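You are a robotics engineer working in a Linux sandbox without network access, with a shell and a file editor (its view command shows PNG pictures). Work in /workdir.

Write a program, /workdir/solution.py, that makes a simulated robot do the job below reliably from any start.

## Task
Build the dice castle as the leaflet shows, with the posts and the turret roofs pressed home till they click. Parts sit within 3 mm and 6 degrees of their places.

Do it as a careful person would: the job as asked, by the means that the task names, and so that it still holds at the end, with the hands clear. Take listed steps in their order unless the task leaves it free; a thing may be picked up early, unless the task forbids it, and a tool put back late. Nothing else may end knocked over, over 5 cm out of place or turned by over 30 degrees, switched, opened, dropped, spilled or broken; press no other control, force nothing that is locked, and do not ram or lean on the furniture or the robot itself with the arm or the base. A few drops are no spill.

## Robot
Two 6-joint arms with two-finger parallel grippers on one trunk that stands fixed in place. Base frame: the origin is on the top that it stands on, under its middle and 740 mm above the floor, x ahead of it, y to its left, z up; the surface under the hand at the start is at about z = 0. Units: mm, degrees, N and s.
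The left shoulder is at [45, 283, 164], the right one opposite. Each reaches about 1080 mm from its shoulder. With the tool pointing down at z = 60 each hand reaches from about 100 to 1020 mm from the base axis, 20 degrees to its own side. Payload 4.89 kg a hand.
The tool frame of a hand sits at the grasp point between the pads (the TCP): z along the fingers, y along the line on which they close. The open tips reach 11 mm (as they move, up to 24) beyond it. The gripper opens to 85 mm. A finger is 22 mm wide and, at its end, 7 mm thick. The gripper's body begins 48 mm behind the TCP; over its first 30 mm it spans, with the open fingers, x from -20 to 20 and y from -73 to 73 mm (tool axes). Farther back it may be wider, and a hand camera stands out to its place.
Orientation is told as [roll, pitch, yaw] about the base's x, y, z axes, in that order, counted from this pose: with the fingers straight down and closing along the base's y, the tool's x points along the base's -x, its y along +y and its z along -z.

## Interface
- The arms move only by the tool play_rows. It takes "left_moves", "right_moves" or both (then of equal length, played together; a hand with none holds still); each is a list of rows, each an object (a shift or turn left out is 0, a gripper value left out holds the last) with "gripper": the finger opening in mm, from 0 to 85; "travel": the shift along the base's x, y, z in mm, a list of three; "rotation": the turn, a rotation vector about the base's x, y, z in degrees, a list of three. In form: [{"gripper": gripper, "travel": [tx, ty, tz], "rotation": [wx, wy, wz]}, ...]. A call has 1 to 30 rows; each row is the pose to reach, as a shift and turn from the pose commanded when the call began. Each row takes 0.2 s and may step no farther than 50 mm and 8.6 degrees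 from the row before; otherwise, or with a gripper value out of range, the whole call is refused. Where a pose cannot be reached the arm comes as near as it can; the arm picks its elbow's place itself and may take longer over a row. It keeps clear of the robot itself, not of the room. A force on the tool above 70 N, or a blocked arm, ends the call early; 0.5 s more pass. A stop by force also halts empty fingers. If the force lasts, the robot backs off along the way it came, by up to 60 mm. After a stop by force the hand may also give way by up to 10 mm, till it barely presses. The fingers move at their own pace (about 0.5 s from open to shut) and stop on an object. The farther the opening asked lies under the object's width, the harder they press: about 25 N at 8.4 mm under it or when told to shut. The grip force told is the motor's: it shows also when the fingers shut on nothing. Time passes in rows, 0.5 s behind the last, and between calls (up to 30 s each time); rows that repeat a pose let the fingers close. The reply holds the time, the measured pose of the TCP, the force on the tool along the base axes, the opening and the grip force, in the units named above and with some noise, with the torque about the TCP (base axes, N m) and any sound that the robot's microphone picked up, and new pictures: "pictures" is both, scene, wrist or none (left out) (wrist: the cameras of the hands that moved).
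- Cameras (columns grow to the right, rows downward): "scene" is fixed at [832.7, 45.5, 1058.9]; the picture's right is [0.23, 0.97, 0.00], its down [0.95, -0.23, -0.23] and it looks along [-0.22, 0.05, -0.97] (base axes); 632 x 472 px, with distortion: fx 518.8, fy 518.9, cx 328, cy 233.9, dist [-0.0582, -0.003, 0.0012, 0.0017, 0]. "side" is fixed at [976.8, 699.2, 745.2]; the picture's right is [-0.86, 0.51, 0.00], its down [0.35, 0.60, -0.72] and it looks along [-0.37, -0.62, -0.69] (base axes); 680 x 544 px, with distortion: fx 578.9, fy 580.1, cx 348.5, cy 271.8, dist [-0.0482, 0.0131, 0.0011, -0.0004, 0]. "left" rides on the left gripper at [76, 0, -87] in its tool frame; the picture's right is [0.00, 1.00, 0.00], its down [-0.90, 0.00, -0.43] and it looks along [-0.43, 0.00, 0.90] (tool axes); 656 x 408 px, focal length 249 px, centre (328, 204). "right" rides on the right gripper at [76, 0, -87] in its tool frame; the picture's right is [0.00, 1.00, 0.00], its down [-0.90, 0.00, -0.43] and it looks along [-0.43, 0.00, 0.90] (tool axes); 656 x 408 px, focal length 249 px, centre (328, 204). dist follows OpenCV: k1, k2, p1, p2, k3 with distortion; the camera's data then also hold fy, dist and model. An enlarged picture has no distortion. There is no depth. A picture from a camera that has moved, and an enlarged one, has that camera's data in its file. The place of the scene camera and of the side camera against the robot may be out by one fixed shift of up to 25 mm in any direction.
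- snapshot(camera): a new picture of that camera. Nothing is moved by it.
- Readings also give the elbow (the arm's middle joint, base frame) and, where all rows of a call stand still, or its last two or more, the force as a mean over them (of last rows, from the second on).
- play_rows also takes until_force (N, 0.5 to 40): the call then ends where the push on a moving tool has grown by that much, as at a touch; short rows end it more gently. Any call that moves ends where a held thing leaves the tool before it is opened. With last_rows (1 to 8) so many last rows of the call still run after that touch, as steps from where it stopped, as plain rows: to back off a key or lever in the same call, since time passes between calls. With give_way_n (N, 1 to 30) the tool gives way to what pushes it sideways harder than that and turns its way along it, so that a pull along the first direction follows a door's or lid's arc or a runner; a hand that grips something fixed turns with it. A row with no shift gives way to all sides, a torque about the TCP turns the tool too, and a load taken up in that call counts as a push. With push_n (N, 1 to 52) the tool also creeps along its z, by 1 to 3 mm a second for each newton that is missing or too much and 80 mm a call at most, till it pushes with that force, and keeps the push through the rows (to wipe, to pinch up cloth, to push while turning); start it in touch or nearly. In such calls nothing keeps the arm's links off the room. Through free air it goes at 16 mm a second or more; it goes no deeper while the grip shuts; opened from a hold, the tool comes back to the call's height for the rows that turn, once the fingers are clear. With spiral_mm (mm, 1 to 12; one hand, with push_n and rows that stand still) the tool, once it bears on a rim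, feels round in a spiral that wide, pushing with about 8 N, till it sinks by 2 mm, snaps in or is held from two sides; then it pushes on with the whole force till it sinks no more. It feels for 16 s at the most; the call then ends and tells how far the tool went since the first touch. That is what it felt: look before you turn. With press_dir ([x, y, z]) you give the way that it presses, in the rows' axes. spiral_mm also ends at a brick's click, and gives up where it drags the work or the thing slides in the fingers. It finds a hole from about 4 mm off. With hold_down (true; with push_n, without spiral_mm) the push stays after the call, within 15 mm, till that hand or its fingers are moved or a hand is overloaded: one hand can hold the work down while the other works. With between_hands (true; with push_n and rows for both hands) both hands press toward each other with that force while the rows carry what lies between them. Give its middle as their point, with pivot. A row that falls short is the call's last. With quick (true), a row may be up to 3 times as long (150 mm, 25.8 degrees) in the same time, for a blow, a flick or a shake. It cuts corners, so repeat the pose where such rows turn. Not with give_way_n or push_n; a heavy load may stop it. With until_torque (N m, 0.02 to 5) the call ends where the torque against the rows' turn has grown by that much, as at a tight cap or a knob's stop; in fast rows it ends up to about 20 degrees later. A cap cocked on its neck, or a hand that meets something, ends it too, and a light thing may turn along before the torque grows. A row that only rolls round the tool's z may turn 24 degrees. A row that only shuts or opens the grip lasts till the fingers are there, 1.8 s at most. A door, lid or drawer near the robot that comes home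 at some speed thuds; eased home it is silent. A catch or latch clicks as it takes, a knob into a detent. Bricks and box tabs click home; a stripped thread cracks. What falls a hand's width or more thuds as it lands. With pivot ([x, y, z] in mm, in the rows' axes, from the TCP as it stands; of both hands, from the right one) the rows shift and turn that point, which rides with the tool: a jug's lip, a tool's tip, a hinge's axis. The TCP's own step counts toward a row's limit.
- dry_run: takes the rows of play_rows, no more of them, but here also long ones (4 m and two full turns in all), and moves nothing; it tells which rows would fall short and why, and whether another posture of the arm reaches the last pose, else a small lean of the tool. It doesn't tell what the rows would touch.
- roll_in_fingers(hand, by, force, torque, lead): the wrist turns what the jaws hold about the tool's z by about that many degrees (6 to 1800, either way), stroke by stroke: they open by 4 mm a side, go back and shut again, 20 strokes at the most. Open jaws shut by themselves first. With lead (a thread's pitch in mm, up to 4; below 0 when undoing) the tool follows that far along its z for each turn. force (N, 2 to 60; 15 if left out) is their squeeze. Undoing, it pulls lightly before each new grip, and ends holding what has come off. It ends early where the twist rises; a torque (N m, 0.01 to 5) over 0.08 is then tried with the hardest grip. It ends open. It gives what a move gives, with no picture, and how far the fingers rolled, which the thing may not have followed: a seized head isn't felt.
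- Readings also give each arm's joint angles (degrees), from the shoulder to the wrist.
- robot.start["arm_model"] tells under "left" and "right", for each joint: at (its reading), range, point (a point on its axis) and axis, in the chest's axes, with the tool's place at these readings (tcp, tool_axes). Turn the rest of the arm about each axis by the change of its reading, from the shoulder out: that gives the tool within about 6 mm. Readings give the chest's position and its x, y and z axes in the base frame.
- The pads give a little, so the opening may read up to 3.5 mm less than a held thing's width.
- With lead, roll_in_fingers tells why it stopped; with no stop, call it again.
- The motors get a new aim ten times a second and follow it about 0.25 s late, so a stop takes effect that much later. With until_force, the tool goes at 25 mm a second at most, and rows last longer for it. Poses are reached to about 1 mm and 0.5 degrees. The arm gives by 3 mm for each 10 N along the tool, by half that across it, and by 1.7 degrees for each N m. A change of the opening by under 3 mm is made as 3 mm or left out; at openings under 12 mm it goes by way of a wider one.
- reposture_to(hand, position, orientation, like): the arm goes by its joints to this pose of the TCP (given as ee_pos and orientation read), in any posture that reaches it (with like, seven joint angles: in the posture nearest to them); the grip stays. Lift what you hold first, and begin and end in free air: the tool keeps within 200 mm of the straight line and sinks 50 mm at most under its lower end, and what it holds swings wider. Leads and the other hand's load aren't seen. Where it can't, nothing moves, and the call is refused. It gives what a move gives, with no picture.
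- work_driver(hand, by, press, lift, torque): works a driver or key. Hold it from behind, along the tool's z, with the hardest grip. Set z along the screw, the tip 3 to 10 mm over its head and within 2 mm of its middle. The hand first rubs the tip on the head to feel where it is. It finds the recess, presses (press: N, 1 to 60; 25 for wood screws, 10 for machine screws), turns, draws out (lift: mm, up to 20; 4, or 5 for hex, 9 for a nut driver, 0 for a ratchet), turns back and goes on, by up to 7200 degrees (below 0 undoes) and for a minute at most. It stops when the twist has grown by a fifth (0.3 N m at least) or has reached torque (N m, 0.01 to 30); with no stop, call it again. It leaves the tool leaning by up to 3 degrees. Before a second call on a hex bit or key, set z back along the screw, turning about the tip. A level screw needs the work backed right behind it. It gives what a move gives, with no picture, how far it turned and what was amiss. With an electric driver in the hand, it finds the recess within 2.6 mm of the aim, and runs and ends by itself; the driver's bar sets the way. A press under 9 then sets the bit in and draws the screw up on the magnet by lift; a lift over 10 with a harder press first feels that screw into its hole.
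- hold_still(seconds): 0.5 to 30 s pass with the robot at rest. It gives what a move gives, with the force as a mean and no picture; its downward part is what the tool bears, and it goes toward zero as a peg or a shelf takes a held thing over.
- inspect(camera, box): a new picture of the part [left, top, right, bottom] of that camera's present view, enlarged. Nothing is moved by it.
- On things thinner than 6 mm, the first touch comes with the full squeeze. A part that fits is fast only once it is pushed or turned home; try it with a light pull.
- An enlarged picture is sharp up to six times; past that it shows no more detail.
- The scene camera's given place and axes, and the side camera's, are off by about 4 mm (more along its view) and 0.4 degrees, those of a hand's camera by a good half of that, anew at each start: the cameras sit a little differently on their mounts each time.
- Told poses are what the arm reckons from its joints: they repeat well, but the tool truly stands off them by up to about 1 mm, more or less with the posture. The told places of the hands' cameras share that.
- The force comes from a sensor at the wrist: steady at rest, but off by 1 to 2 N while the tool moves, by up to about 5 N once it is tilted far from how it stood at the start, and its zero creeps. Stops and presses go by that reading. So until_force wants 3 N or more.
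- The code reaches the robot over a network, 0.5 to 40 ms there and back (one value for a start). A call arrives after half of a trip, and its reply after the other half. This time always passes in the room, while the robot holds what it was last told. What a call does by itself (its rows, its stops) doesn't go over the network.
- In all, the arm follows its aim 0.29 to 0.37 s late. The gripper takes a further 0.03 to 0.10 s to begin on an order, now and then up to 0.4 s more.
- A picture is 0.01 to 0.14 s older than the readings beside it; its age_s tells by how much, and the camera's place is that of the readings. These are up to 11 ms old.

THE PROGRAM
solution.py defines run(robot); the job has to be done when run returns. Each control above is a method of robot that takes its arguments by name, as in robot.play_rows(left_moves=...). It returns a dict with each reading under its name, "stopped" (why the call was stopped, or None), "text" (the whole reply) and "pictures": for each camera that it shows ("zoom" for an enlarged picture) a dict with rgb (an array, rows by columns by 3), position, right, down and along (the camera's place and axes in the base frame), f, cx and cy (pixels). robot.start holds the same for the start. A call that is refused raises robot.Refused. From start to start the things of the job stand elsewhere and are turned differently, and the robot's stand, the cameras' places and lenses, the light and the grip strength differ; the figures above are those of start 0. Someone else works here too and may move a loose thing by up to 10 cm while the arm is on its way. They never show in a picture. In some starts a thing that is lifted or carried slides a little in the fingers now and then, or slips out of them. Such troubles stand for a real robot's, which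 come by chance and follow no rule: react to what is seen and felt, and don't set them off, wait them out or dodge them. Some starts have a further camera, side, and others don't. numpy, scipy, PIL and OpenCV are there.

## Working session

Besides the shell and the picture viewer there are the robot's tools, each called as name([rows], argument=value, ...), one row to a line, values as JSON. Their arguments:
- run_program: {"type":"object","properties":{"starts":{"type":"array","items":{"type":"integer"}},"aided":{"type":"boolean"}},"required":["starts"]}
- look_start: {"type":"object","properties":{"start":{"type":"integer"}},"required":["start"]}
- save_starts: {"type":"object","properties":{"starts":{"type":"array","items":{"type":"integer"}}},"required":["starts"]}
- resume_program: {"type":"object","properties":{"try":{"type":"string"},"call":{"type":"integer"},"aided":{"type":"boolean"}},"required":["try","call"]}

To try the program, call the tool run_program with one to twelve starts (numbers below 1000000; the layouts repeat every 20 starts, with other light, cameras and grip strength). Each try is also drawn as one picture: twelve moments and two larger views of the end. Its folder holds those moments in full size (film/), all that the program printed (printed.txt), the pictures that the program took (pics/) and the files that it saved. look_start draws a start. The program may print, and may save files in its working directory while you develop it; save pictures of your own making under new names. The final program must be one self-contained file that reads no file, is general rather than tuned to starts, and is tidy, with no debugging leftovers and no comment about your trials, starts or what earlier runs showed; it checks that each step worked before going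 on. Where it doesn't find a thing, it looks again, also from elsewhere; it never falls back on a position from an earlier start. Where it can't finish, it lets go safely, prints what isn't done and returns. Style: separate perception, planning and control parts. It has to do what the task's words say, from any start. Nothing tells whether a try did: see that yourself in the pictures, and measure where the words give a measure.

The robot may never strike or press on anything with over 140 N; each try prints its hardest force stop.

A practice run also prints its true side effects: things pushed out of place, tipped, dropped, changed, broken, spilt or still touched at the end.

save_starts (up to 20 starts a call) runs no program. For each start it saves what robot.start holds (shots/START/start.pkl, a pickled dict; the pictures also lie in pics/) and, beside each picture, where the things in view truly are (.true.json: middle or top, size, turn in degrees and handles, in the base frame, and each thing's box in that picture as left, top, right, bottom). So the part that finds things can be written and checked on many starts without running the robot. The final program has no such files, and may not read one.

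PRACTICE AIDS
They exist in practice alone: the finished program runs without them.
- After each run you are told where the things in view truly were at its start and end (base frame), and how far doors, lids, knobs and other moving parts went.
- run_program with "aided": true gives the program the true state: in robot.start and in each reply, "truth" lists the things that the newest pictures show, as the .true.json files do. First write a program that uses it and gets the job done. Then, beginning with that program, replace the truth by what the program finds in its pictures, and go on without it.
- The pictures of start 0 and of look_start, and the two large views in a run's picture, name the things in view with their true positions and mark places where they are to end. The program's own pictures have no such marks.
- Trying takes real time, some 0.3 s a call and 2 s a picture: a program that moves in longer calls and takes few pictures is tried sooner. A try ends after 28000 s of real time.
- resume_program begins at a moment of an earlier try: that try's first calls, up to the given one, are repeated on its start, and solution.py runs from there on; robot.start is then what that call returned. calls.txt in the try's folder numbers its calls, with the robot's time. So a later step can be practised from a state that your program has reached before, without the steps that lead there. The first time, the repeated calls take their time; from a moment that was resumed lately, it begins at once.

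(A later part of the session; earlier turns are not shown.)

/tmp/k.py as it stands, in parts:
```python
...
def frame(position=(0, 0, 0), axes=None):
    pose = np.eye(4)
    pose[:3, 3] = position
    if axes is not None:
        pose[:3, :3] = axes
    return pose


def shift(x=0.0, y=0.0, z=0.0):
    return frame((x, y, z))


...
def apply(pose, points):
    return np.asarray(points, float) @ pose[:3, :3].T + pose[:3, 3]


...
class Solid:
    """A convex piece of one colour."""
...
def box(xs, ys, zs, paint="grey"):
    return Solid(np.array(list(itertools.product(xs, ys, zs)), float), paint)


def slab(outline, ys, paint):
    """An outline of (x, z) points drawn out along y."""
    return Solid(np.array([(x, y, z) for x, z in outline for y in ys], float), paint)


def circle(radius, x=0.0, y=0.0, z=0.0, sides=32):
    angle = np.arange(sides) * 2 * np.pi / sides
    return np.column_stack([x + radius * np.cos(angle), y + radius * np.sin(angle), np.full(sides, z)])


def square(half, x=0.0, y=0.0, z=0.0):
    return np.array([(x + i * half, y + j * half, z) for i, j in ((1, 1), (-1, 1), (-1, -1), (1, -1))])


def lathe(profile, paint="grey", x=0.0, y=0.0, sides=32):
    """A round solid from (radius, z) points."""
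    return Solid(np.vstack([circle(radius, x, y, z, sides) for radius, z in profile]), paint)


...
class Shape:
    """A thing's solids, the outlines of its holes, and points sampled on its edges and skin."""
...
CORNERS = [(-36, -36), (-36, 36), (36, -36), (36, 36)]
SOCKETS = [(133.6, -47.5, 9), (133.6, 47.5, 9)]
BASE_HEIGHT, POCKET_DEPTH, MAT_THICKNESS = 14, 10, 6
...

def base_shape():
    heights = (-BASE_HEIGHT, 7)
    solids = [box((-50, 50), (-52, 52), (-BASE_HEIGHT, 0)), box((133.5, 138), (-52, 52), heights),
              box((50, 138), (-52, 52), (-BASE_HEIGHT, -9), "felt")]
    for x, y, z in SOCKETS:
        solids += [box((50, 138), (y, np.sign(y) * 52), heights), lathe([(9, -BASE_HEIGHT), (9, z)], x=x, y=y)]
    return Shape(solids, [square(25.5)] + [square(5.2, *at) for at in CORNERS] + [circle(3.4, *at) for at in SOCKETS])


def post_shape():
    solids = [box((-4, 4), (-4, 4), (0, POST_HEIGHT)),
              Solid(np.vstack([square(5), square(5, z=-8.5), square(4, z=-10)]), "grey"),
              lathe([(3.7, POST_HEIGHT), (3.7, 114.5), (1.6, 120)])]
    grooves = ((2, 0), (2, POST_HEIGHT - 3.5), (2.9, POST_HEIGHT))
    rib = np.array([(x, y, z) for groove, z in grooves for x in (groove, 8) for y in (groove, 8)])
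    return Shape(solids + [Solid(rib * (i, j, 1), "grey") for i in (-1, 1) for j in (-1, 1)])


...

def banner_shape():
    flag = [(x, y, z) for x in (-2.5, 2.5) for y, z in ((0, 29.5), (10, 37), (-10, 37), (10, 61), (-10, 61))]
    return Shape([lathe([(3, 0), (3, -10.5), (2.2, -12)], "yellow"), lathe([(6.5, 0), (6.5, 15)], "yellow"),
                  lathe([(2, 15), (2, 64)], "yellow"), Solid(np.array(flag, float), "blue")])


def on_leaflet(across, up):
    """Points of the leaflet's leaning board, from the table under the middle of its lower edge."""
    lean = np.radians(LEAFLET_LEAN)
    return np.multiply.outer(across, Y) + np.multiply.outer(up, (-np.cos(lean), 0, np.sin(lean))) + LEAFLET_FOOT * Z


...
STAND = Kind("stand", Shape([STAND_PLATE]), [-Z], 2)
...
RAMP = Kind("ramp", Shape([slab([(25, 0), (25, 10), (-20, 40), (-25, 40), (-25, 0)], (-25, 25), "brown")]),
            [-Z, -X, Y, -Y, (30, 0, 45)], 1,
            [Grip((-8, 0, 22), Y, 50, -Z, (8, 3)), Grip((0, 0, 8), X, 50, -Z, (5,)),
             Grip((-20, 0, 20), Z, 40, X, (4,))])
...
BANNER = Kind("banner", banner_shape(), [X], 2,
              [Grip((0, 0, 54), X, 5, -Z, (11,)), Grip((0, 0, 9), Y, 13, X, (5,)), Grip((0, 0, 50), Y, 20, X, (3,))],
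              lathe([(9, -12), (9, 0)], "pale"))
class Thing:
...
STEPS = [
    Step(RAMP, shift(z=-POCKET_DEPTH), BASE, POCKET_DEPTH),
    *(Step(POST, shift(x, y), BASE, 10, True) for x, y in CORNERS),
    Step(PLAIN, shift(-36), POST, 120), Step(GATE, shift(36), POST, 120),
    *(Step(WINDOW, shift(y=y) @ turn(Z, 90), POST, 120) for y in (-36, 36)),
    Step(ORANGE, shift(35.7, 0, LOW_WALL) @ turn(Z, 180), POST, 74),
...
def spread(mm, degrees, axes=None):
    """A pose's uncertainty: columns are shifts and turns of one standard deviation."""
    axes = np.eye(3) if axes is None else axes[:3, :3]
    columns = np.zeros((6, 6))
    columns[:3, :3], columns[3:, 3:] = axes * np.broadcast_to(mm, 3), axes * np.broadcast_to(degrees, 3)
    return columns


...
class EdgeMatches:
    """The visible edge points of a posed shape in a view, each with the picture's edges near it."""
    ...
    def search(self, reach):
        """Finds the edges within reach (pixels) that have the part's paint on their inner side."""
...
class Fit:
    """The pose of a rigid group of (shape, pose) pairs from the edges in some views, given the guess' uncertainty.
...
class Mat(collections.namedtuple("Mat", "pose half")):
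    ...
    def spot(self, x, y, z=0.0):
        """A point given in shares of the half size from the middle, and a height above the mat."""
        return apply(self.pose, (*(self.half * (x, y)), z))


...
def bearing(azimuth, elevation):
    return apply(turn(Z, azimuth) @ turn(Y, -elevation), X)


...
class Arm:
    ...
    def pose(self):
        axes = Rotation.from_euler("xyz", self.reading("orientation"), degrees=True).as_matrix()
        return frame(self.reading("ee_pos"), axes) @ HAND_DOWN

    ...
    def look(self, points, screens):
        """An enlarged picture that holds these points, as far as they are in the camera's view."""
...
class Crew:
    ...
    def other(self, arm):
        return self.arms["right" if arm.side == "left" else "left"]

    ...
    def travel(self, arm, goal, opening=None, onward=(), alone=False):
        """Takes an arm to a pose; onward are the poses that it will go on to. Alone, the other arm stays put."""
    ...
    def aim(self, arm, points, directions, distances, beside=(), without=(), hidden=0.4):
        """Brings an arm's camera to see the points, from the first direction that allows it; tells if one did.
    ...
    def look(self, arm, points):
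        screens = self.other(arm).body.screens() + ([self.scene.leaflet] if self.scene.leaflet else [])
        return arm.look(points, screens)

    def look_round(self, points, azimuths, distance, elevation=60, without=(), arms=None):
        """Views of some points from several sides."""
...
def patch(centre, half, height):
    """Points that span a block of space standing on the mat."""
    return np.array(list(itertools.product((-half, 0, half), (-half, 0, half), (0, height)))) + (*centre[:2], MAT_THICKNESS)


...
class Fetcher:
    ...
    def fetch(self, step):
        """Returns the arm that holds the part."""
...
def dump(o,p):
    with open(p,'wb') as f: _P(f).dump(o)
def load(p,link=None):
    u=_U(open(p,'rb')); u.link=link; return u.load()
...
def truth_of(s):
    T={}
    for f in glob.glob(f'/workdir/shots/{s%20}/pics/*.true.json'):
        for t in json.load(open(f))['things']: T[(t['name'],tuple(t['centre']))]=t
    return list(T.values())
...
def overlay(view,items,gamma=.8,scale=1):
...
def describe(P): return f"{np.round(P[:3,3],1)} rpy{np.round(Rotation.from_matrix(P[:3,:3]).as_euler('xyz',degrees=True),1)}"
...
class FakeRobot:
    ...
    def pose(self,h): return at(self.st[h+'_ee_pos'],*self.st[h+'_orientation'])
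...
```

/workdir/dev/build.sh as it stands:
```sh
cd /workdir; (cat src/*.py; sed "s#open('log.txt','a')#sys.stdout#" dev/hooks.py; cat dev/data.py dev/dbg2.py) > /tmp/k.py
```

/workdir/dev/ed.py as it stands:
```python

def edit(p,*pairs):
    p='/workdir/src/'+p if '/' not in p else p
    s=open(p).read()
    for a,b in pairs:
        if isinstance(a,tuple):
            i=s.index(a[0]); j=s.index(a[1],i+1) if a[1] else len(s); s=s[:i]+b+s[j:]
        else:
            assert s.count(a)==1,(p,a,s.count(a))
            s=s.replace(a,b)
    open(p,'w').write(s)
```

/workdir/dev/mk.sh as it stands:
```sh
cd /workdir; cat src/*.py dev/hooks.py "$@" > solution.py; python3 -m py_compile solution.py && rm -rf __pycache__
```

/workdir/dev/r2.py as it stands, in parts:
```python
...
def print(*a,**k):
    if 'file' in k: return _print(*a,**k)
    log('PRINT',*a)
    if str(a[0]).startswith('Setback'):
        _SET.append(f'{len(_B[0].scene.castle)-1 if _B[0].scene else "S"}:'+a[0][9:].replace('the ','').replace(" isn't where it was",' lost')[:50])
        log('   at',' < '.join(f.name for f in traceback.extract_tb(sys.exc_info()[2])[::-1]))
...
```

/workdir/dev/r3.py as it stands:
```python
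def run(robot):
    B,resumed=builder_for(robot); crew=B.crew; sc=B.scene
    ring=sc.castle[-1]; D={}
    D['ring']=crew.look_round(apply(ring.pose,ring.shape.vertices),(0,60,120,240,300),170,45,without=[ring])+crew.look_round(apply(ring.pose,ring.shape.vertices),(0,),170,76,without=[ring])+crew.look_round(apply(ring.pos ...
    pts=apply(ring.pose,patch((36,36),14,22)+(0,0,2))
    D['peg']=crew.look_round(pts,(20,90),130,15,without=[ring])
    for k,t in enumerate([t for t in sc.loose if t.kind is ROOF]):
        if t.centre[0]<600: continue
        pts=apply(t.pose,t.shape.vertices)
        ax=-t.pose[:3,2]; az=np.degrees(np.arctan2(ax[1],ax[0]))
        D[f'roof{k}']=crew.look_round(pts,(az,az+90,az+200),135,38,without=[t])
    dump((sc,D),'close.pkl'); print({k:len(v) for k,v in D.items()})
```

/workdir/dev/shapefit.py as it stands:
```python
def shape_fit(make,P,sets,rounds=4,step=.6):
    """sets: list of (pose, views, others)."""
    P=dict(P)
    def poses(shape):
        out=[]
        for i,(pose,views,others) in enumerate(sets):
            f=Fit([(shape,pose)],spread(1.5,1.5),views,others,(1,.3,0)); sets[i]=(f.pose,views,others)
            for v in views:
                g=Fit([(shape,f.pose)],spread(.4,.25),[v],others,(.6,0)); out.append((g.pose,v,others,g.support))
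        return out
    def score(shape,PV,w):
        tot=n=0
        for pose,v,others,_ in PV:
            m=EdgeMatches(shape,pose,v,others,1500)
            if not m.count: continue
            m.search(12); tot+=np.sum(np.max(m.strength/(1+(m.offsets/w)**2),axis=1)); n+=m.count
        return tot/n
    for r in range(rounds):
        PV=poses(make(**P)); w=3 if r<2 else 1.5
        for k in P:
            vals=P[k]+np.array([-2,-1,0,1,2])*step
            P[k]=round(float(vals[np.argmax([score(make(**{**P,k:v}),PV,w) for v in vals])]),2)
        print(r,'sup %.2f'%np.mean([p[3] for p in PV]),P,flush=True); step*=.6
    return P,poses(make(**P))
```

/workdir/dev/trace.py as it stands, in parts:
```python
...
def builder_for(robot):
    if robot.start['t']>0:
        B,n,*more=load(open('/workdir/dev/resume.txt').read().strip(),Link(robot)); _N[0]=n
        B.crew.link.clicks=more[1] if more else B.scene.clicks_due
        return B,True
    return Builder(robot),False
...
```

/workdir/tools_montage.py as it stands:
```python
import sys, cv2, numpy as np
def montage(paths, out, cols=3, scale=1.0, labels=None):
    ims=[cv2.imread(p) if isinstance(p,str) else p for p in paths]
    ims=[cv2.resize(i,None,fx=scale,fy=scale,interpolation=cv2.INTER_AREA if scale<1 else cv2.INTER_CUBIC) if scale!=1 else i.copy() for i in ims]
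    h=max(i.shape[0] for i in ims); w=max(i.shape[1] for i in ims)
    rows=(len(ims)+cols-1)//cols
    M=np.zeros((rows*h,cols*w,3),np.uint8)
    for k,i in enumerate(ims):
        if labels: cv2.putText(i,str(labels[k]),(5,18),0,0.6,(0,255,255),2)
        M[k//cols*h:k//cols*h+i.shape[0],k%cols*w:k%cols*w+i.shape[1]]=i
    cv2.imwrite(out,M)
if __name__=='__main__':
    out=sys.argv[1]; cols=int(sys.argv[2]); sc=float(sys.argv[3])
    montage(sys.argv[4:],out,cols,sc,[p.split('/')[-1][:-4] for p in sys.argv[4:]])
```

View /workdir/m1.png

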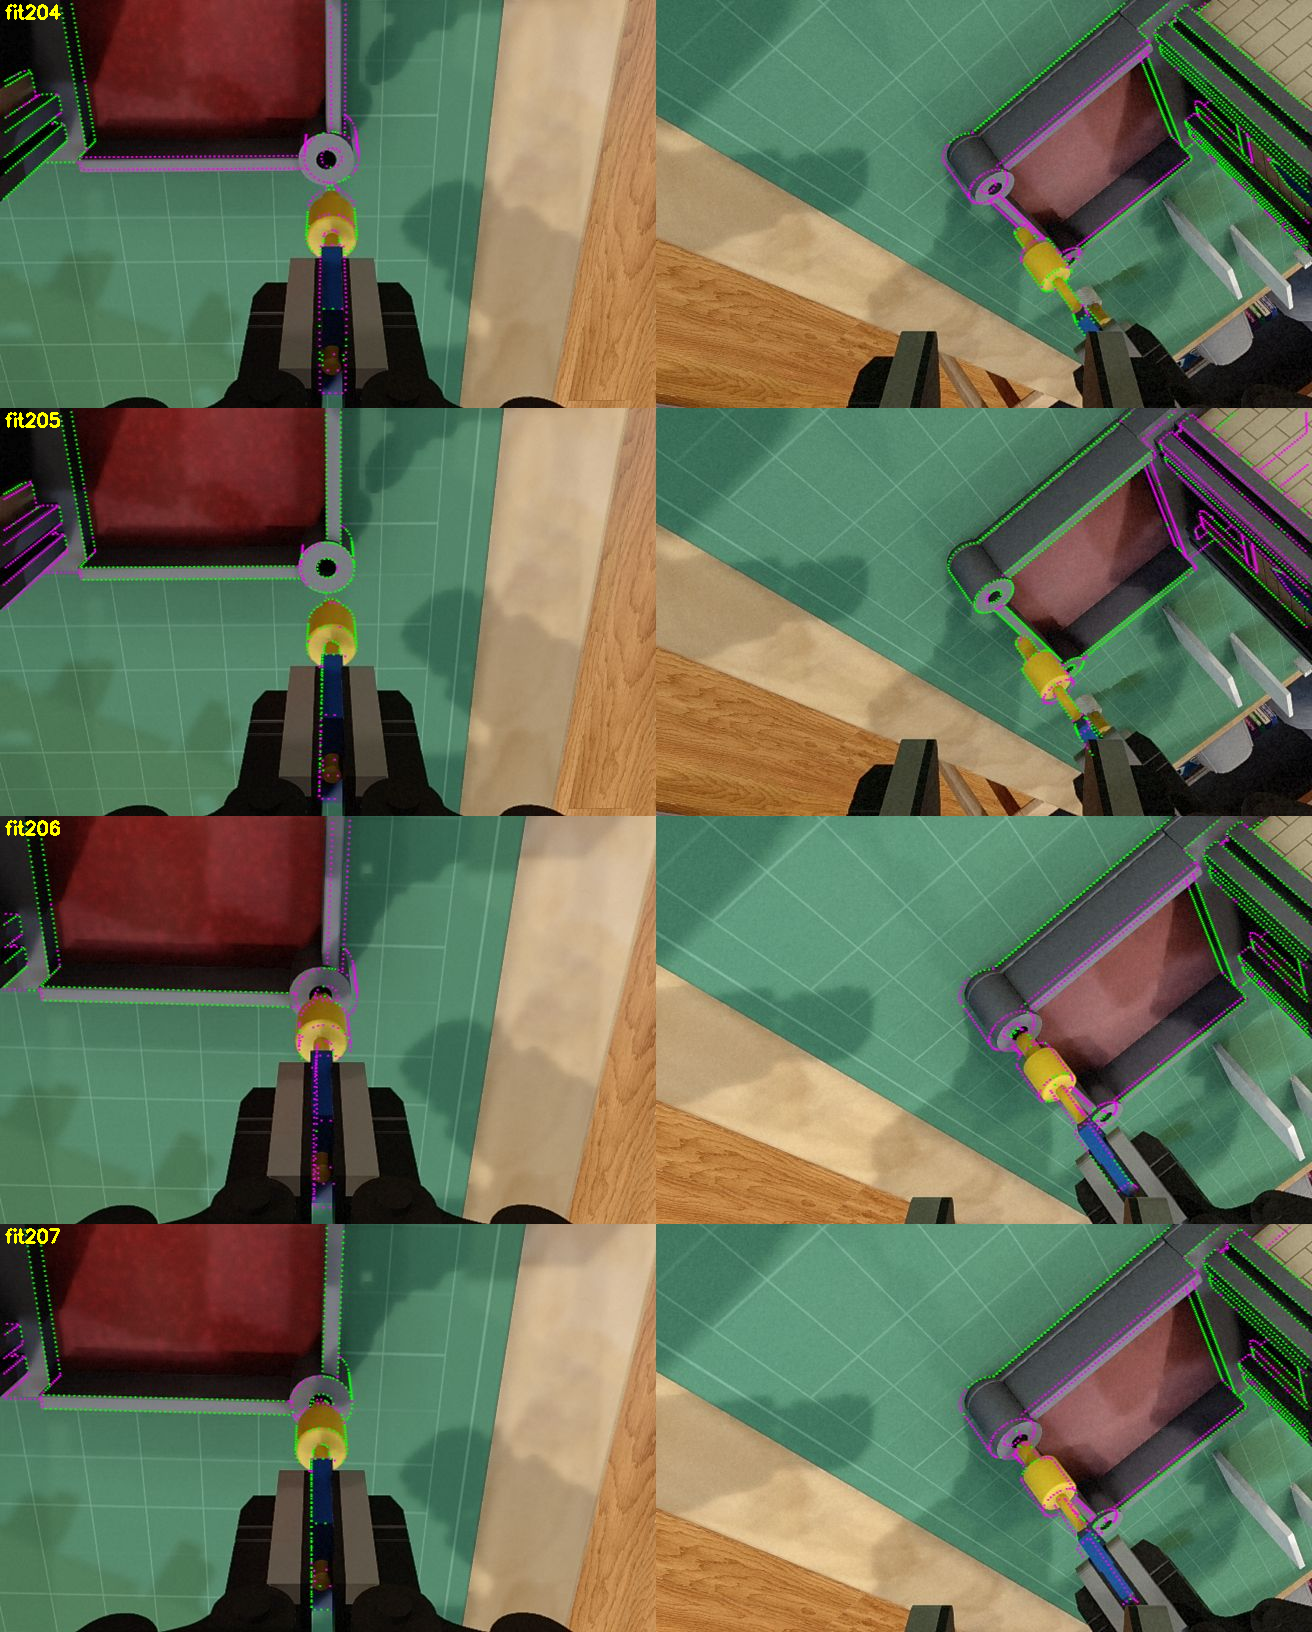

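```bash
cd /workdir; cat > dev/r8.py <<'E'

def run(robot):
    B,resumed=builder_for(robot); crew=B.crew; sc=B.scene; D={}
    base=sc.castle[0]; _ON[0]=False
    pts=apply(base.pose,base.shape.vertices)
    D['base']=crew.look_round(pts,(0,60,100,260,300),260,35)+crew.look_round(pts,(0,),260,75)+crew.look_round(pts,(20,80,280,340),270,12)
    for k,s in enumerate(SOCKETS):
        pts=apply(base.pose,patch(s,16,26)-(0,0,20))
        D[f'sock{k}']=crew.look_round(pts,(0,(-80,80)[k]),140,20)+crew.look_round(pts,(0,),150,70)
    bs=[t for t in sc.loose if t.kind is BANNER]
    for k,t in enumerate(bs[:1]):
        D['stand']=crew.look_round(apply(t.pose,t.kind.rests[-1][1].vertices),(0,70,290),170,25,without=[t])
        D['standpose']=t.pose
        t.holder=Thing(STAND,t.pose,t.kind.holder)
    sc.loose.remove(bs[1])
    arm=B.fetcher.fetch(STEPS[-1])
    sc.loose.append(bs[1])
    w=crew.other(arm)
    tool=shift(*sc.mat.spot(0.3,0.3*np.sign(arm.pose[1,3]),230))@frame(axes=arm.pose[:3,:3])
    crew.travel(arm,tool)
    t=arm.carried; pts=apply(t.pose,t.shape.vertices); D['held']=[]; D['heldpose']=t.pose; D['tool']=arm.pose
    sg=1 if w.side=='left' else -1
    for az in(sg*30,sg*90,sg*150):
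        if crew.aim(w,pts,[bearing(az+a,e) for e in(5,15) for a in(0,15,-15)],(150,190),[arm.body],hidden=.7): D['held'].append(crew.look(w,pts))
    dump((sc,D),'close.pkl'); _print({k:len(v) for k,v in D.items()})
E
sh dev/mk.sh dev/trace.py dev/r8.py; echo /workdir/runs/012_start8/state_5.pkl > dev/resume.txt
```

```text
(no output)
```

resume_program(try="012_start8", call=148, aided=true)

```text
start 8: the program crashed; ended at 389 s after 26 calls; force stops 0; side effects: tower flag0 is still touched; picture: runs/018_start8/film.png
truly, at the start (base frame, mm): dice ramp middle [578.0, -106.0, 26.0], turned 90.0 degrees; battlement ring middle [622.0, 1.0, 19.0], turned -102.0 degrees; gate wall middle [501.0, 325.0, 56.0], turned 90.0 degrees; plain wall middle [501.0, 425.0, 56.0], turned 90.0 degrees; window wall middle [530.0, 509.0, 62.0], turned -180.0 degrees; window wall middle [530.0, 569.0, 62.0], turned -180.0 degrees; orange baffle middle [634.0, 325.0, 46.0], turned 90.0 degrees; yellow baffle middle [631.0, 435.0, 58.0], turned 90.0 degrees; banner middle [730.0, 335.0, 44.0], turned 90.0 degrees; banner middle [730.0, 435.0, 44.0], turned 90.0 degrees; corner post middle [500.0, 55.0, 71.0], turned 90.0 degrees; corner post middle [500.0, -10.0, 71.0], turned 90.0 degrees; corner post middle [500.0, -75.0, 71.0], turned 90.0 degrees; corner post middle [500.0, -140.0, 71.0], turned 90.0 degrees; turret roof middle [638.0, -95.0, 14.0], turned -179.0 degrees; turret roof middle [730.0, -5.0, 23.0], turned 90.0 degrees
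truly, at the end (base frame, mm): dice ramp middle [583.0, 185.0, 29.0], turned 90.0 degrees; battlement ring middle [622.0, 1.0, 19.0], turned -102.0 degrees; gate wall middle [502.0, 325.0, 56.0], turned 90.0 degrees; plain wall middle [502.0, 425.0, 56.0], turned 90.0 degrees; window wall middle [530.0, 508.0, 62.0], turned -180.0 degrees; window wall middle [530.0, 568.0, 62.0], turned -180.0 degrees; orange baffle middle [634.0, 325.0, 46.0], turned 90.0 degrees; yellow baffle middle [631.0, 435.0, 58.0], turned 90.0 degrees; banner middle [665.0, 310.0, 196.0], turned 90.0 degrees; banner middle [730.0, 435.0, 44.0], turned 90.0 degrees; corner post middle [619.0, 221.0, 75.0], turned 90.0 degrees; corner post middle [547.0, 221.0, 75.0], turned 91.0 degrees; corner post middle [547.0, 149.0, 75.0], turned 90.0 degrees; corner post middle [619.0, 149.0, 75.0], turned 92.0 degrees; turret roof middle [638.0, -96.0, 14.0], turned -179.0 degrees; turret roof middle [730.0, -5.0, 23.0], turned 90.0 degrees
Traceback (most recent call last):
  File "solution.py", line 2495, in run
    dump((sc,D),'close.pkl'); _print({k:len(v) for k,v in D.items()})
                              ^^^^^^
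NameError: name '_print' is not defined. Did you mean: 'print'?
```

```bash
cd /workdir; cat > /tmp/s2.py <<'E'
exec(open('/tmp/k.py').read()); exec(open('/workdir/dev/shapefit.py').read())
sc,D=load('/workdir/runs/018_start8/close.pkl')
print({k:len(v) for k,v in D.items()})
base=sc.castle[0]
montage([overlay(v,sc.castle,.6) for v in D['base'][::2]+D['sock0']],'/workdir/m1.png',2,1)
montage([overlay(v,[(BANNER.rests[-1][1],D['standpose'])],.7) for v in D['stand']]+[overlay(v,[(BANNER.shape,D['heldpose'])],.7) for v in D['held']],'/workdir/m2.png',2,1)
E
python3 /tmp/s2.py
```

```text
{'base': 0, 'sock0': 2, 'sock1': 2, 'stand': 2, 'standpose': 4, 'held': 2, 'heldpose': 4, 'tool': 4}
```

View /workdir/m1.png

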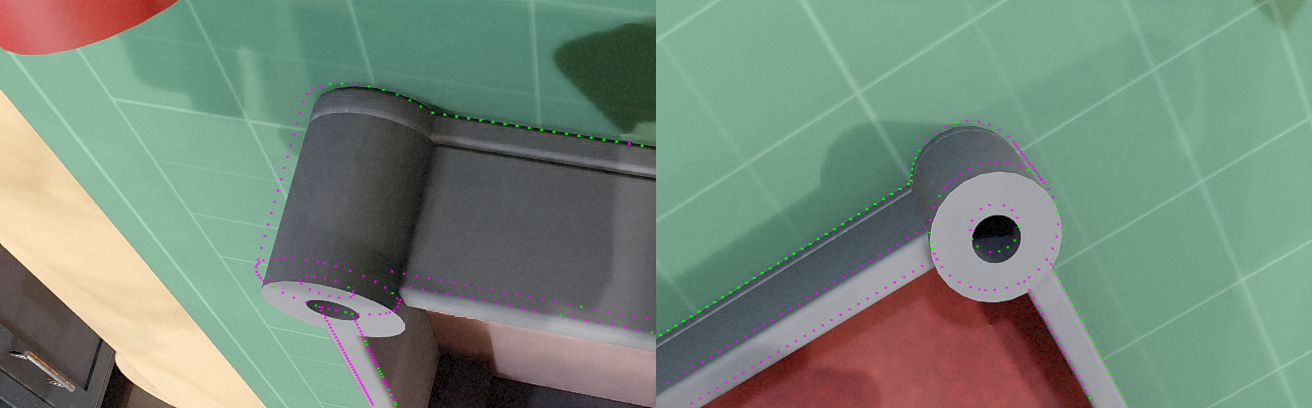

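View /workdir/m2.png

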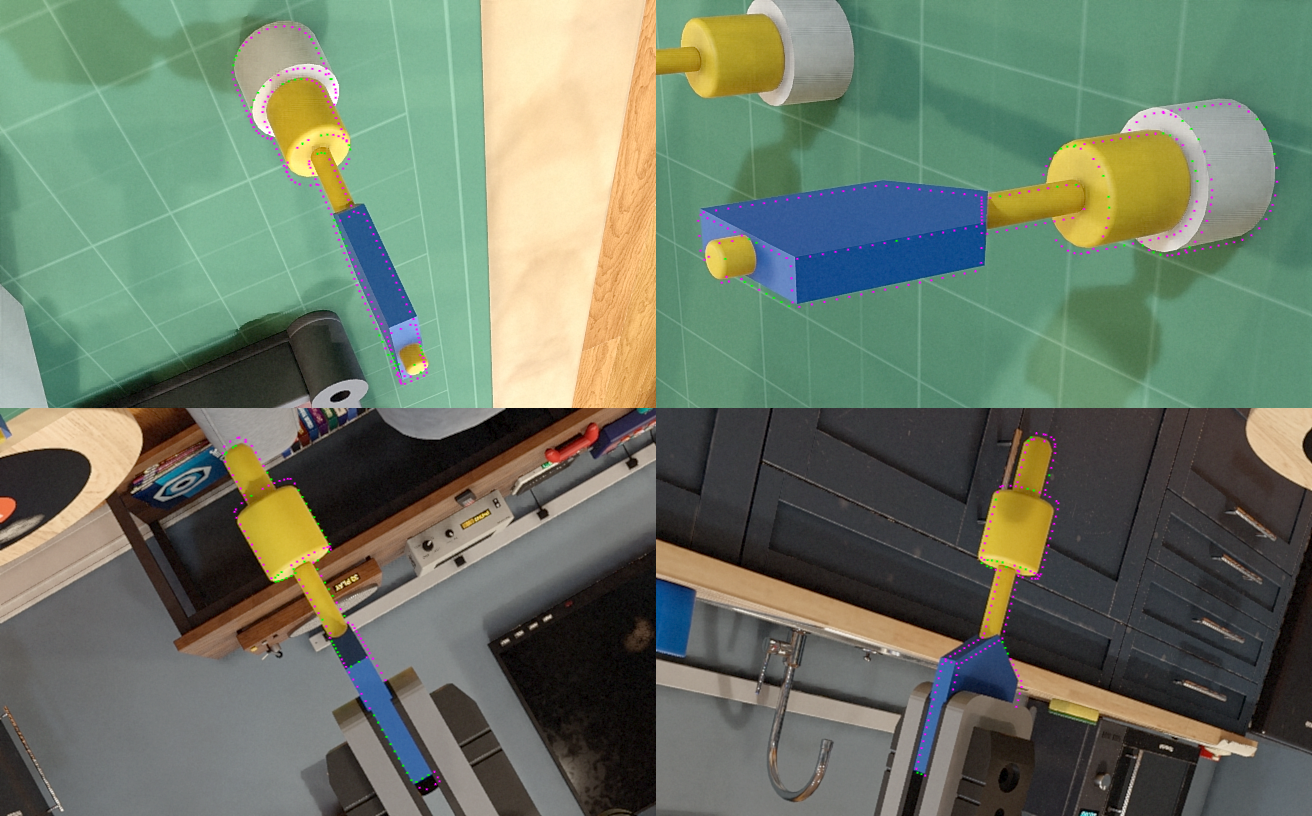

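```bash
cd /workdir; cat > dev/r8.py <<'E'

def run(robot):
    B,resumed=builder_for(robot); crew=B.crew; sc=B.scene; D={}
    base=sc.castle[0]; _ON[0]=False
    pts=apply(base.pose,base.shape.vertices); W=dict(without=sc.castle)
    D['base']=crew.look_round(pts,(0,50,100,260,310),260,35,**W)+crew.look_round(pts,(0,),260,75,**W)+crew.look_round(pts,(20,80,280,340),270,16,**W)
    dump((sc,D),'close.pkl'); print({k:len(v) for k,v in D.items()})
E
sh dev/mk.sh dev/trace.py dev/r8.py
cat > /tmp/s3.py <<'E'
exec(open('/tmp/k.py').read()); exec(open('/workdir/dev/shapefit.py').read())
sc,D=load('/workdir/runs/018_start8/close.pkl')
def make(pr,tr,pt,pb,cr,c0,c1,b,sr,top,f0,f1,f2,fw,ft):
    flag=[(x,y,z) for x in(-ft,ft) for y,z in((0,f0),(fw,f1),(-fw,f1),(fw,f2),(-fw,f2))]
    return Shape([lathe([(pr,c0),(pr,pt),(tr,pb)],'yellow'),lathe([(cr-b,c0),(cr,c0+b),(cr,c1-b),(cr-b,c1)],'yellow'),lathe([(sr,c1),(sr,top)],'yellow'),Solid(np.array(flag,float),'blue')])
hs=Shape([lathe([(9,-12),(9,0)],'pale')])
P,PV=shape_fit(make,dict(pr=3,tr=2,pt=-10.5,pb=-12,cr=6.5,c0=0,c1=15,b=.9,sr=2,top=64,f0=29.5,f1=37,f2=61,fw=10,ft=2.5),[(D['standpose'],D['stand'],[(hs,D['standpose'])]),(D['heldpose'],D['held'],[])],step=.35)
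print(describe(PV[0][0]),describe(D['standpose']))
montage([overlay(v,[(make(**P),p)]+o,.6) for p,v,o,_ in PV],'/workdir/m2.png',2,1)
E
python3 /tmp/s3.py
```

```text
0 sup 0.72 {'pr': 3.0, 'tr': 1.3, 'pt': -10.5, 'pb': -12.0, 'cr': 6.5, 'c0': 0.7, 'c1': 15.0, 'b': 0.9, 'sr': 2.0, 'top': 64.7, 'f0': 28.8, 'f1': 36.65, 'f2': 61.0, 'fw': 9.65, 'ft': 2.5}
1 sup 0.78 {'pr': 3.0, 'tr': 1.3, 'pt': -10.5, 'pb': -12.0, 'cr': 6.5, 'c0': 0.49, 'c1': 15.21, 'b': 0.9, 'sr': 2.0, 'top': 65.12, 'f0': 28.8, 'f1': 36.65, 'f2': 61.0, 'fw': 9.44, 'ft': 2.5}
2 sup 0.77 {'pr': 3.0, 'tr': 1.3, 'pt': -10.5, 'pb': -12.0, 'cr': 6.5, 'c0': 0.62, 'c1': 15.21, 'b': 0.9, 'sr': 2.0, 'top': 64.99, 'f0': 28.8, 'f1': 36.65, 'f2': 61.0, 'fw': 9.44, 'ft': 2.5}
3 sup 0.78 {'pr': 3.0, 'tr': 1.3, 'pt': -10.5, 'pb': -12.0, 'cr': 6.5, 'c0': 0.62, 'c1': 15.21, 'b': 0.9, 'sr': 2.0, 'top': 64.99, 'f0': 28.95, 'f1': 36.57, 'f2': 60.92, 'fw': 9.29, 'ft': 2.5}
[730.9 335.   16.4] rpy[ 0.4  0.1 -1.3] [730.2 334.5  17.4] rpy[-0.2  0.2  0.8]
```

resume_program(try="012_start8", call=148, aided=true)

```text
start 8: the program ran to its end; ended at 392 s after 28 calls; force stops 0; side effects: none; picture: runs/019_start8/film.png
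truly, at the start (base frame, mm): dice ramp middle [578.0, -106.0, 26.0], turned 90.0 degrees; battlement ring middle [622.0, 1.0, 19.0], turned -102.0 degrees; gate wall middle [501.0, 325.0, 56.0], turned 90.0 degrees; plain wall middle [501.0, 425.0, 56.0], turned 90.0 degrees; window wall middle [530.0, 509.0, 62.0], turned -180.0 degrees; window wall middle [530.0, 569.0, 62.0], turned -180.0 degrees; orange baffle middle [634.0, 325.0, 46.0], turned 90.0 degrees; yellow baffle middle [631.0, 435.0, 58.0], turned 90.0 degrees; banner middle [730.0, 335.0, 44.0], turned 90.0 degrees; banner middle [730.0, 435.0, 44.0], turned 90.0 degrees; corner post middle [500.0, 55.0, 71.0], turned 90.0 degrees; corner post middle [500.0, -10.0, 71.0], turned 90.0 degrees; corner post middle [500.0, -75.0, 71.0], turned 90.0 degrees; corner post middle [500.0, -140.0, 71.0], turned 90.0 degrees; turret roof middle [638.0, -95.0, 14.0], turned -179.0 degrees; turret roof middle [730.0, -5.0, 23.0], turned 90.0 degrees
truly, at the end (base frame, mm): dice ramp middle [583.0, 185.0, 29.0], turned 90.0 degrees; battlement ring middle [622.0, 1.0, 19.0], turned -102.0 degrees; gate wall middle [502.0, 325.0, 56.0], turned 90.0 degrees; plain wall middle [502.0, 425.0, 56.0], turned 90.0 degrees; window wall middle [530.0, 508.0, 62.0], turned -180.0 degrees; window wall middle [530.0, 568.0, 62.0], turned -180.0 degrees; orange baffle middle [634.0, 325.0, 46.0], turned 90.0 degrees; yellow baffle middle [631.0, 435.0, 58.0], turned 90.0 degrees; banner middle [730.0, 335.0, 44.0], turned 90.0 degrees; banner middle [730.0, 435.0, 44.0], turned 90.0 degrees; corner post middle [619.0, 221.0, 75.0], turned 90.0 degrees; corner post middle [547.0, 221.0, 75.0], turned 91.0 degrees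; corner post middle [547.0, 149.0, 75.0], turned 90.0 degrees; corner post middle [619.0, 149.0, 75.0], turned 92.0 degrees; turret roof middle [638.0, -96.0, 14.0], turned -179.0 degrees; turret roof middle [730.0, -5.0, 23.0], turned 90.0 degrees
{'base': 9}
```

View /workdir/m2.png

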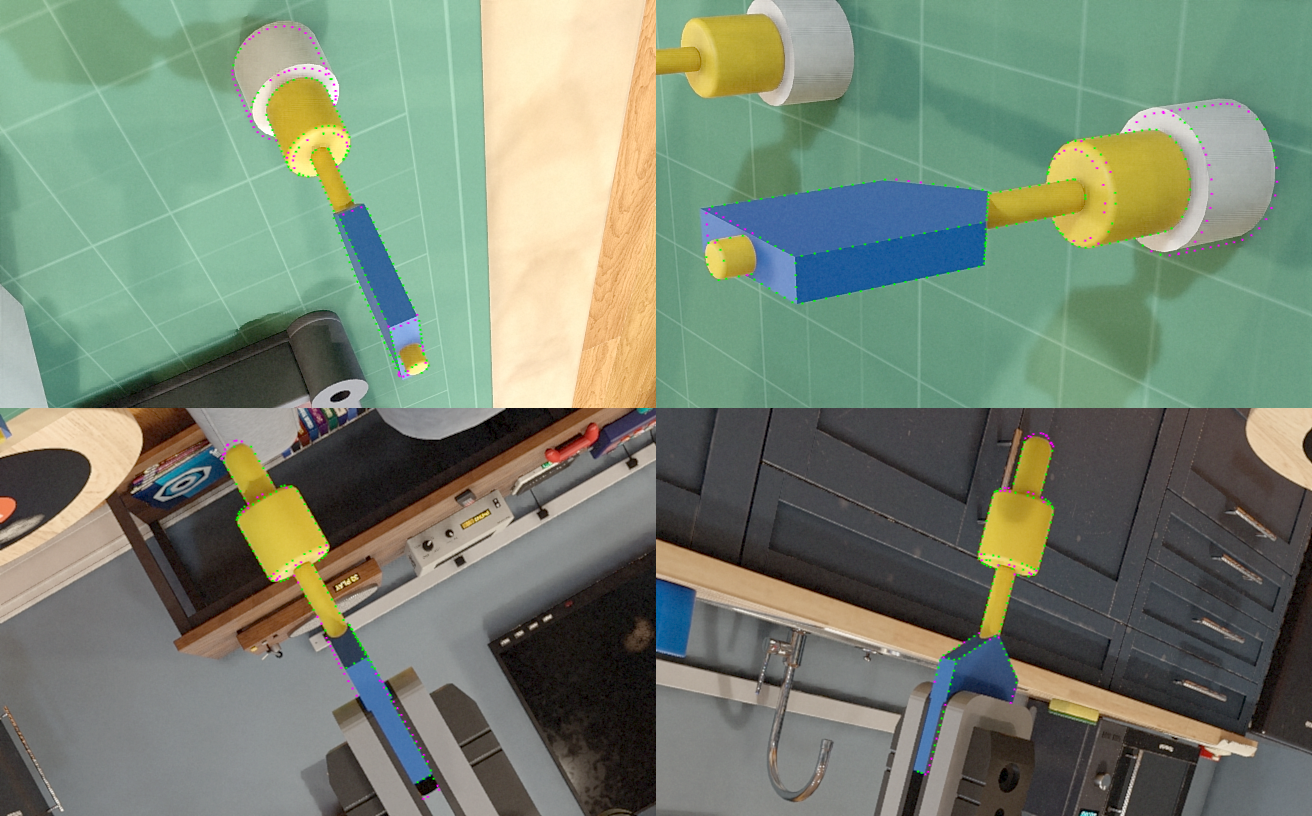

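```bash
cd /workdir; cat > /tmp/s4.py <<'E'
exec(open('/tmp/k.py').read()); exec(open('/workdir/dev/shapefit.py').read())
print([t for t in truth_of(8) if t['name']=='banner'][0])
sc,D=load('/workdir/runs/018_start8/close.pkl'); _,D2=load('/workdir/runs/019_start8/close.pkl')
def make(hx,hy,fo,fi,wh,so,si,sx,sy,sh,sr,hr,fl):
    H=(-14,wh)
    solids=[box((-hx,hx),(-hy,hy),(-14,0)),box((fi,fo),(-so,so),H),box((hx,fo),(-so,so),(-14,fl),'felt')]
    for s in(-1,1): solids+=[box((hx,fo),(s*si,s*so),H),lathe([(sr,-14),(sr,sh)],x=sx,y=s*sy)]
    return Shape(solids,[square(25.5)]+[square(5.2,*at) for at in CORNERS]+[circle(hr,sx,s*sy,sh) for s in(-1,1)])
V=D2['base']+D['sock0']+D['sock1']
P=dict(wh=9.5,sh=11.5,sy=47,sx=133.6,hx=50,hy=52,fo=138,fi=133.5,so=52,si=47.5,sr=9,hr=3.4,fl=-9)
# cameras set right against the whole castle
others=sc.castle[1:]
step=.4
for r in range(4):
    shape=make(**P); group=[(shape,sc.castle[0].pose)]+[tuple(t) for t in others]
    f=Fit(group,spread(1,.3),V,(),(1,.3,0),most=200); PV=[]
    for v in V:
        g=Fit([(s,f.motion@p) for s,p in group],spread(.4,.15),[v],(),(.6,0),most=200); PV.append((g.pose,v,[(s,g.motion@f.motion@p) for s,p in group[1:]],g.support))
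    def score(shape,w):
        tot=n=0
        for pose,v,o,_ in PV:
            m=EdgeMatches(shape,pose,v,o,900)
            if not m.count: continue
            m.search(12); tot+=np.sum(np.max(m.strength/(1+(m.offsets/w)**2),axis=1)); n+=m.count
        return tot/n
    for k in P:
        vals=P[k]+np.array([-2,-1,0,1,2])*step
        P[k]=round(float(vals[np.argmax([score(make(**{**P,k:v}),3 if r<2 else 1.5) for v in vals])]),2)
    print(r,'sup %.2f'%np.mean([p[3] for p in PV]),P,describe(f.pose),flush=True); step*=.65
montage([overlay(v,[(make(**P),p)]+o,.55) for p,v,o,_ in [PV[i] for i in(0,2,5,7,9,12)]],'/workdir/m1.png',2,1)
E
time python3 /tmp/s4.py
```

```text
{'name': 'banner', 'centre': [730.0, 335.0, 44.0], 'size': [20.0, 13.0, 76.0], 'yaw': 90.0, 'tilt': 0, 'foot_top_z': [6.0, 82.0], 'box': [296, 206, 310, 229]}
0 sup 0.81 {'wh': 9.5, 'sh': 11.9, 'sy': 47.0, 'sx': 132.8, 'hx': 50.4, 'hy': 52.0, 'fo': 137.2, 'fi': 132.7, 'so': 52.0, 'si': 47.5, 'sr': 9.0, 'hr': 3.0, 'fl': -8.6} [582.6 184.3  19.4] rpy[-0.4 -0.   0.1]
1 sup 0.83 {'wh': 9.5, 'sh': 11.9, 'sy': 47.0, 'sx': 132.54, 'hx': 50.14, 'hy': 52.0, 'fo': 137.2, 'fi': 132.7, 'so': 52.0, 'si': 47.24, 'sr': 9.0, 'hr': 3.26, 'fl': -8.86} [582.8 184.3  19.2] rpy[-0.3  0.1  0.1]
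2 sup 0.87 {'wh': 9.67, 'sh': 11.9, 'sy': 47.0, 'sx': 132.54, 'hx': 50.14, 'hy': 52.0, 'fo': 137.2, 'fi': 132.53, 'so': 52.0, 'si': 47.24, 'sr': 9.0, 'hr': 3.26, 'fl': -9.2} [582.9 184.4  19.2] rpy[-0.4  0.2 -0.1]
3 sup 0.89 {'wh': 9.67, 'sh': 12.01, 'sy': 47.11, 'sx': 132.43, 'hx': 50.14, 'hy': 52.0, 'fo': 137.2, 'fi': 132.53, 'so': 52.0, 'si': 47.35, 'sr': 9.11, 'hr': 3.26, 'fl': -9.2} [582.9 184.6  19.3] rpy[-0.3  0.   0.2]
real	2m0.865s
user	2m4.007s
sys	0m1.773s
```

View /workdir/m1.png

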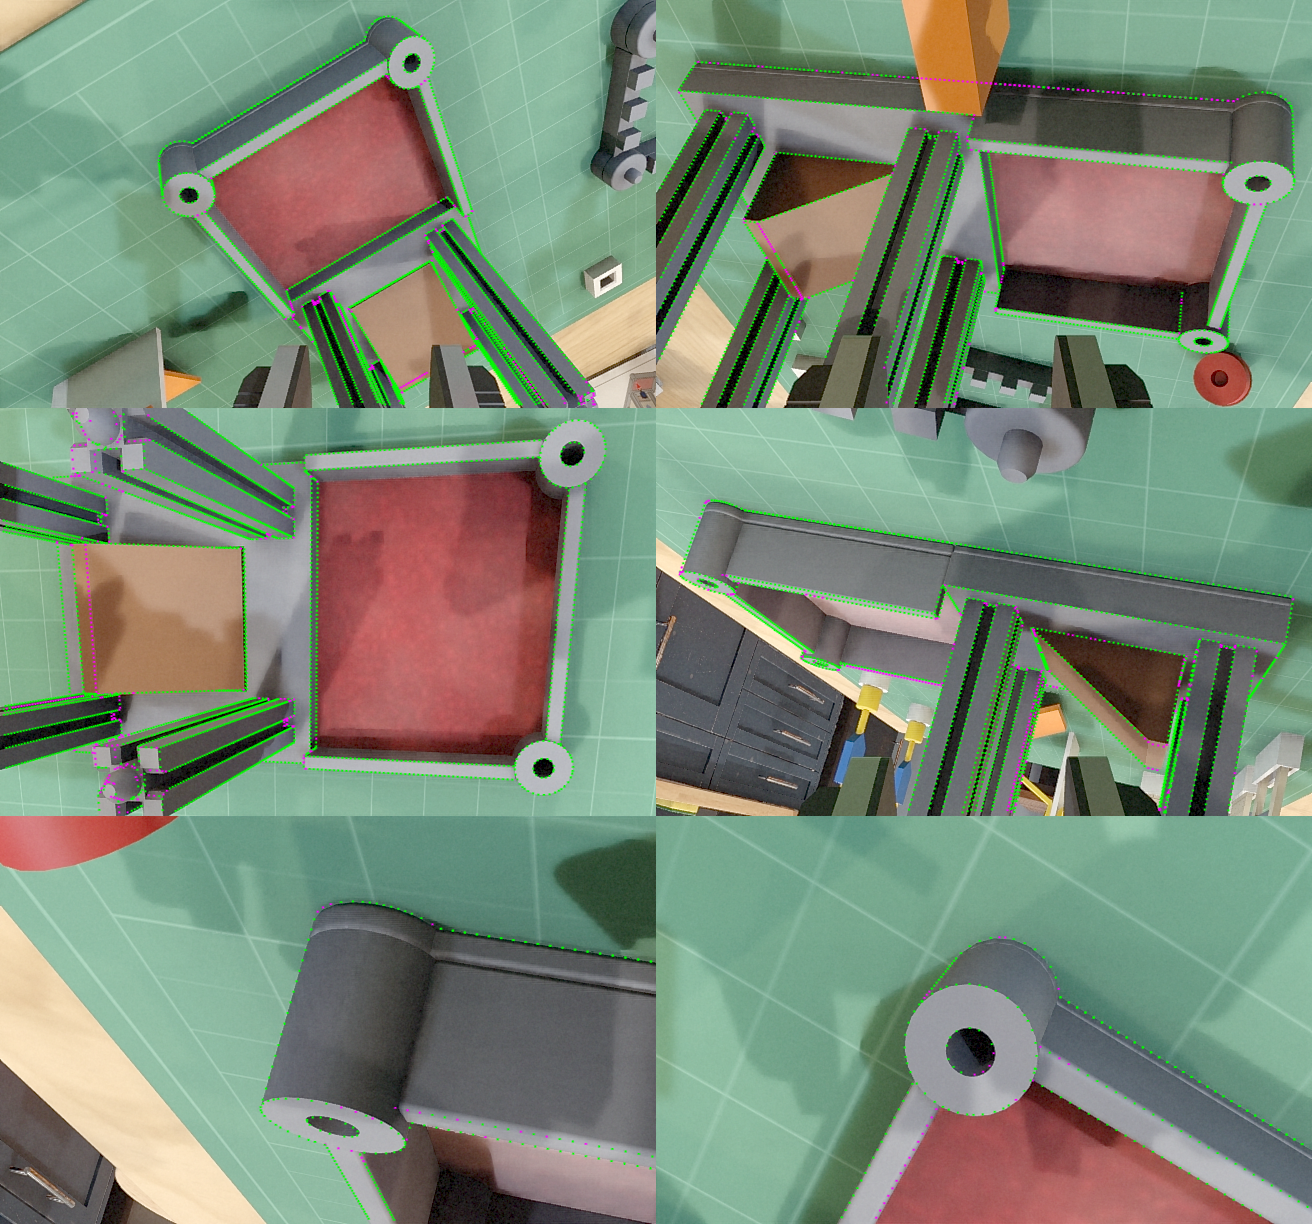

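```bash
cd /workdir; python3 - <<'E'
exec(open('/workdir/dev/ed.py').read())
edit('c_kit.py',
 ('SOCKETS = [(133.6, -47.5, 9), (133.6, 47.5, 9)]','SOCKETS = [(132.3, -47, 12), (132.3, 47, 12)]'),
 (('def base_shape','def post_shape'),'''def base_shape():
    heights = (-BASE_HEIGHT, 9.8)
    solids = [box((-50, 50), (-52, 52), (-BASE_HEIGHT, 0)), box((132.3, 137), (-52, 52), heights),
              box((50, 137), (-52, 52), (-BASE_HEIGHT, -9), "felt")]
    for x, y, z in SOCKETS:
        solids += [box((50, 137), (y, np.sign(y) * 52), heights), lathe([(9, -BASE_HEIGHT), (9, z)], x=x, y=y)]
    return Shape(solids, [square(25.5)] + [square(5.2, *at) for at in CORNERS] + [circle(3.3, *at) for at in SOCKETS])


'''),
 (('def banner_shape','def on_leaflet'),'''def banner_shape():
    flag = [(x, y, z) for x in (-2.5, 2.5) for y, z in ((0, 28), (9.6, 35.7), (-9.6, 35.7), (9.6, 60), (-9.6, 60))]
    return Shape([lathe([(3, 0), (3, -10.8), (1.6, -12)], "yellow"), lathe([(2, 14.2), (2, 64)], "yellow"),
                  lathe([(5.6, 0), (6.5, 0.8), (6.5, 13.3), (5.6, 14.2)], "yellow"), Solid(np.array(flag), "blue")])


'''))
E
sh dev/build.sh
cat > /tmp/s5.py <<'E'
exec(open('/tmp/k.py').read()); exec(open('/workdir/dev/shapefit.py').read())
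sc,D2=load('/workdir/runs/019_start8/close.pkl')
def make(a,b,h,t,lo,w): return Shape([slab([(a,0),(a,lo),(t,h),(b,h),(b,0)],(-w,w),'brown')])
V=D2['base']; o=[tuple(t) for t in sc.castle if t.kind is not RAMP]
P,PV=shape_fit(make,dict(t=-21,a=25,b=-25,h=40,lo=10,w=25),[(sc.castle[1].pose,V,o)],step=.6)
montage([overlay(v,[(make(**P),p)],.6) for p,v,o,_ in [PV[i] for i in(0,2,5,7)]],'/workdir/m1.png',2,1)
E
python3 /tmp/s5.py
```

```text
0 sup 0.77 {'t': -21.0, 'a': 25.0, 'b': -25.0, 'h': 40.0, 'lo': 10.6, 'w': 25.0}
1 sup 0.79 {'t': -20.64, 'a': 25.0, 'b': -25.0, 'h': 40.0, 'lo': 10.96, 'w': 25.0}
2 sup 0.83 {'t': -20.42, 'a': 25.0, 'b': -25.0, 'h': 40.0, 'lo': 10.96, 'w': 25.0}
3 sup 0.82 {'t': -20.16, 'a': 24.87, 'b': -25.0, 'h': 39.87, 'lo': 10.96, 'w': 25.13}
```

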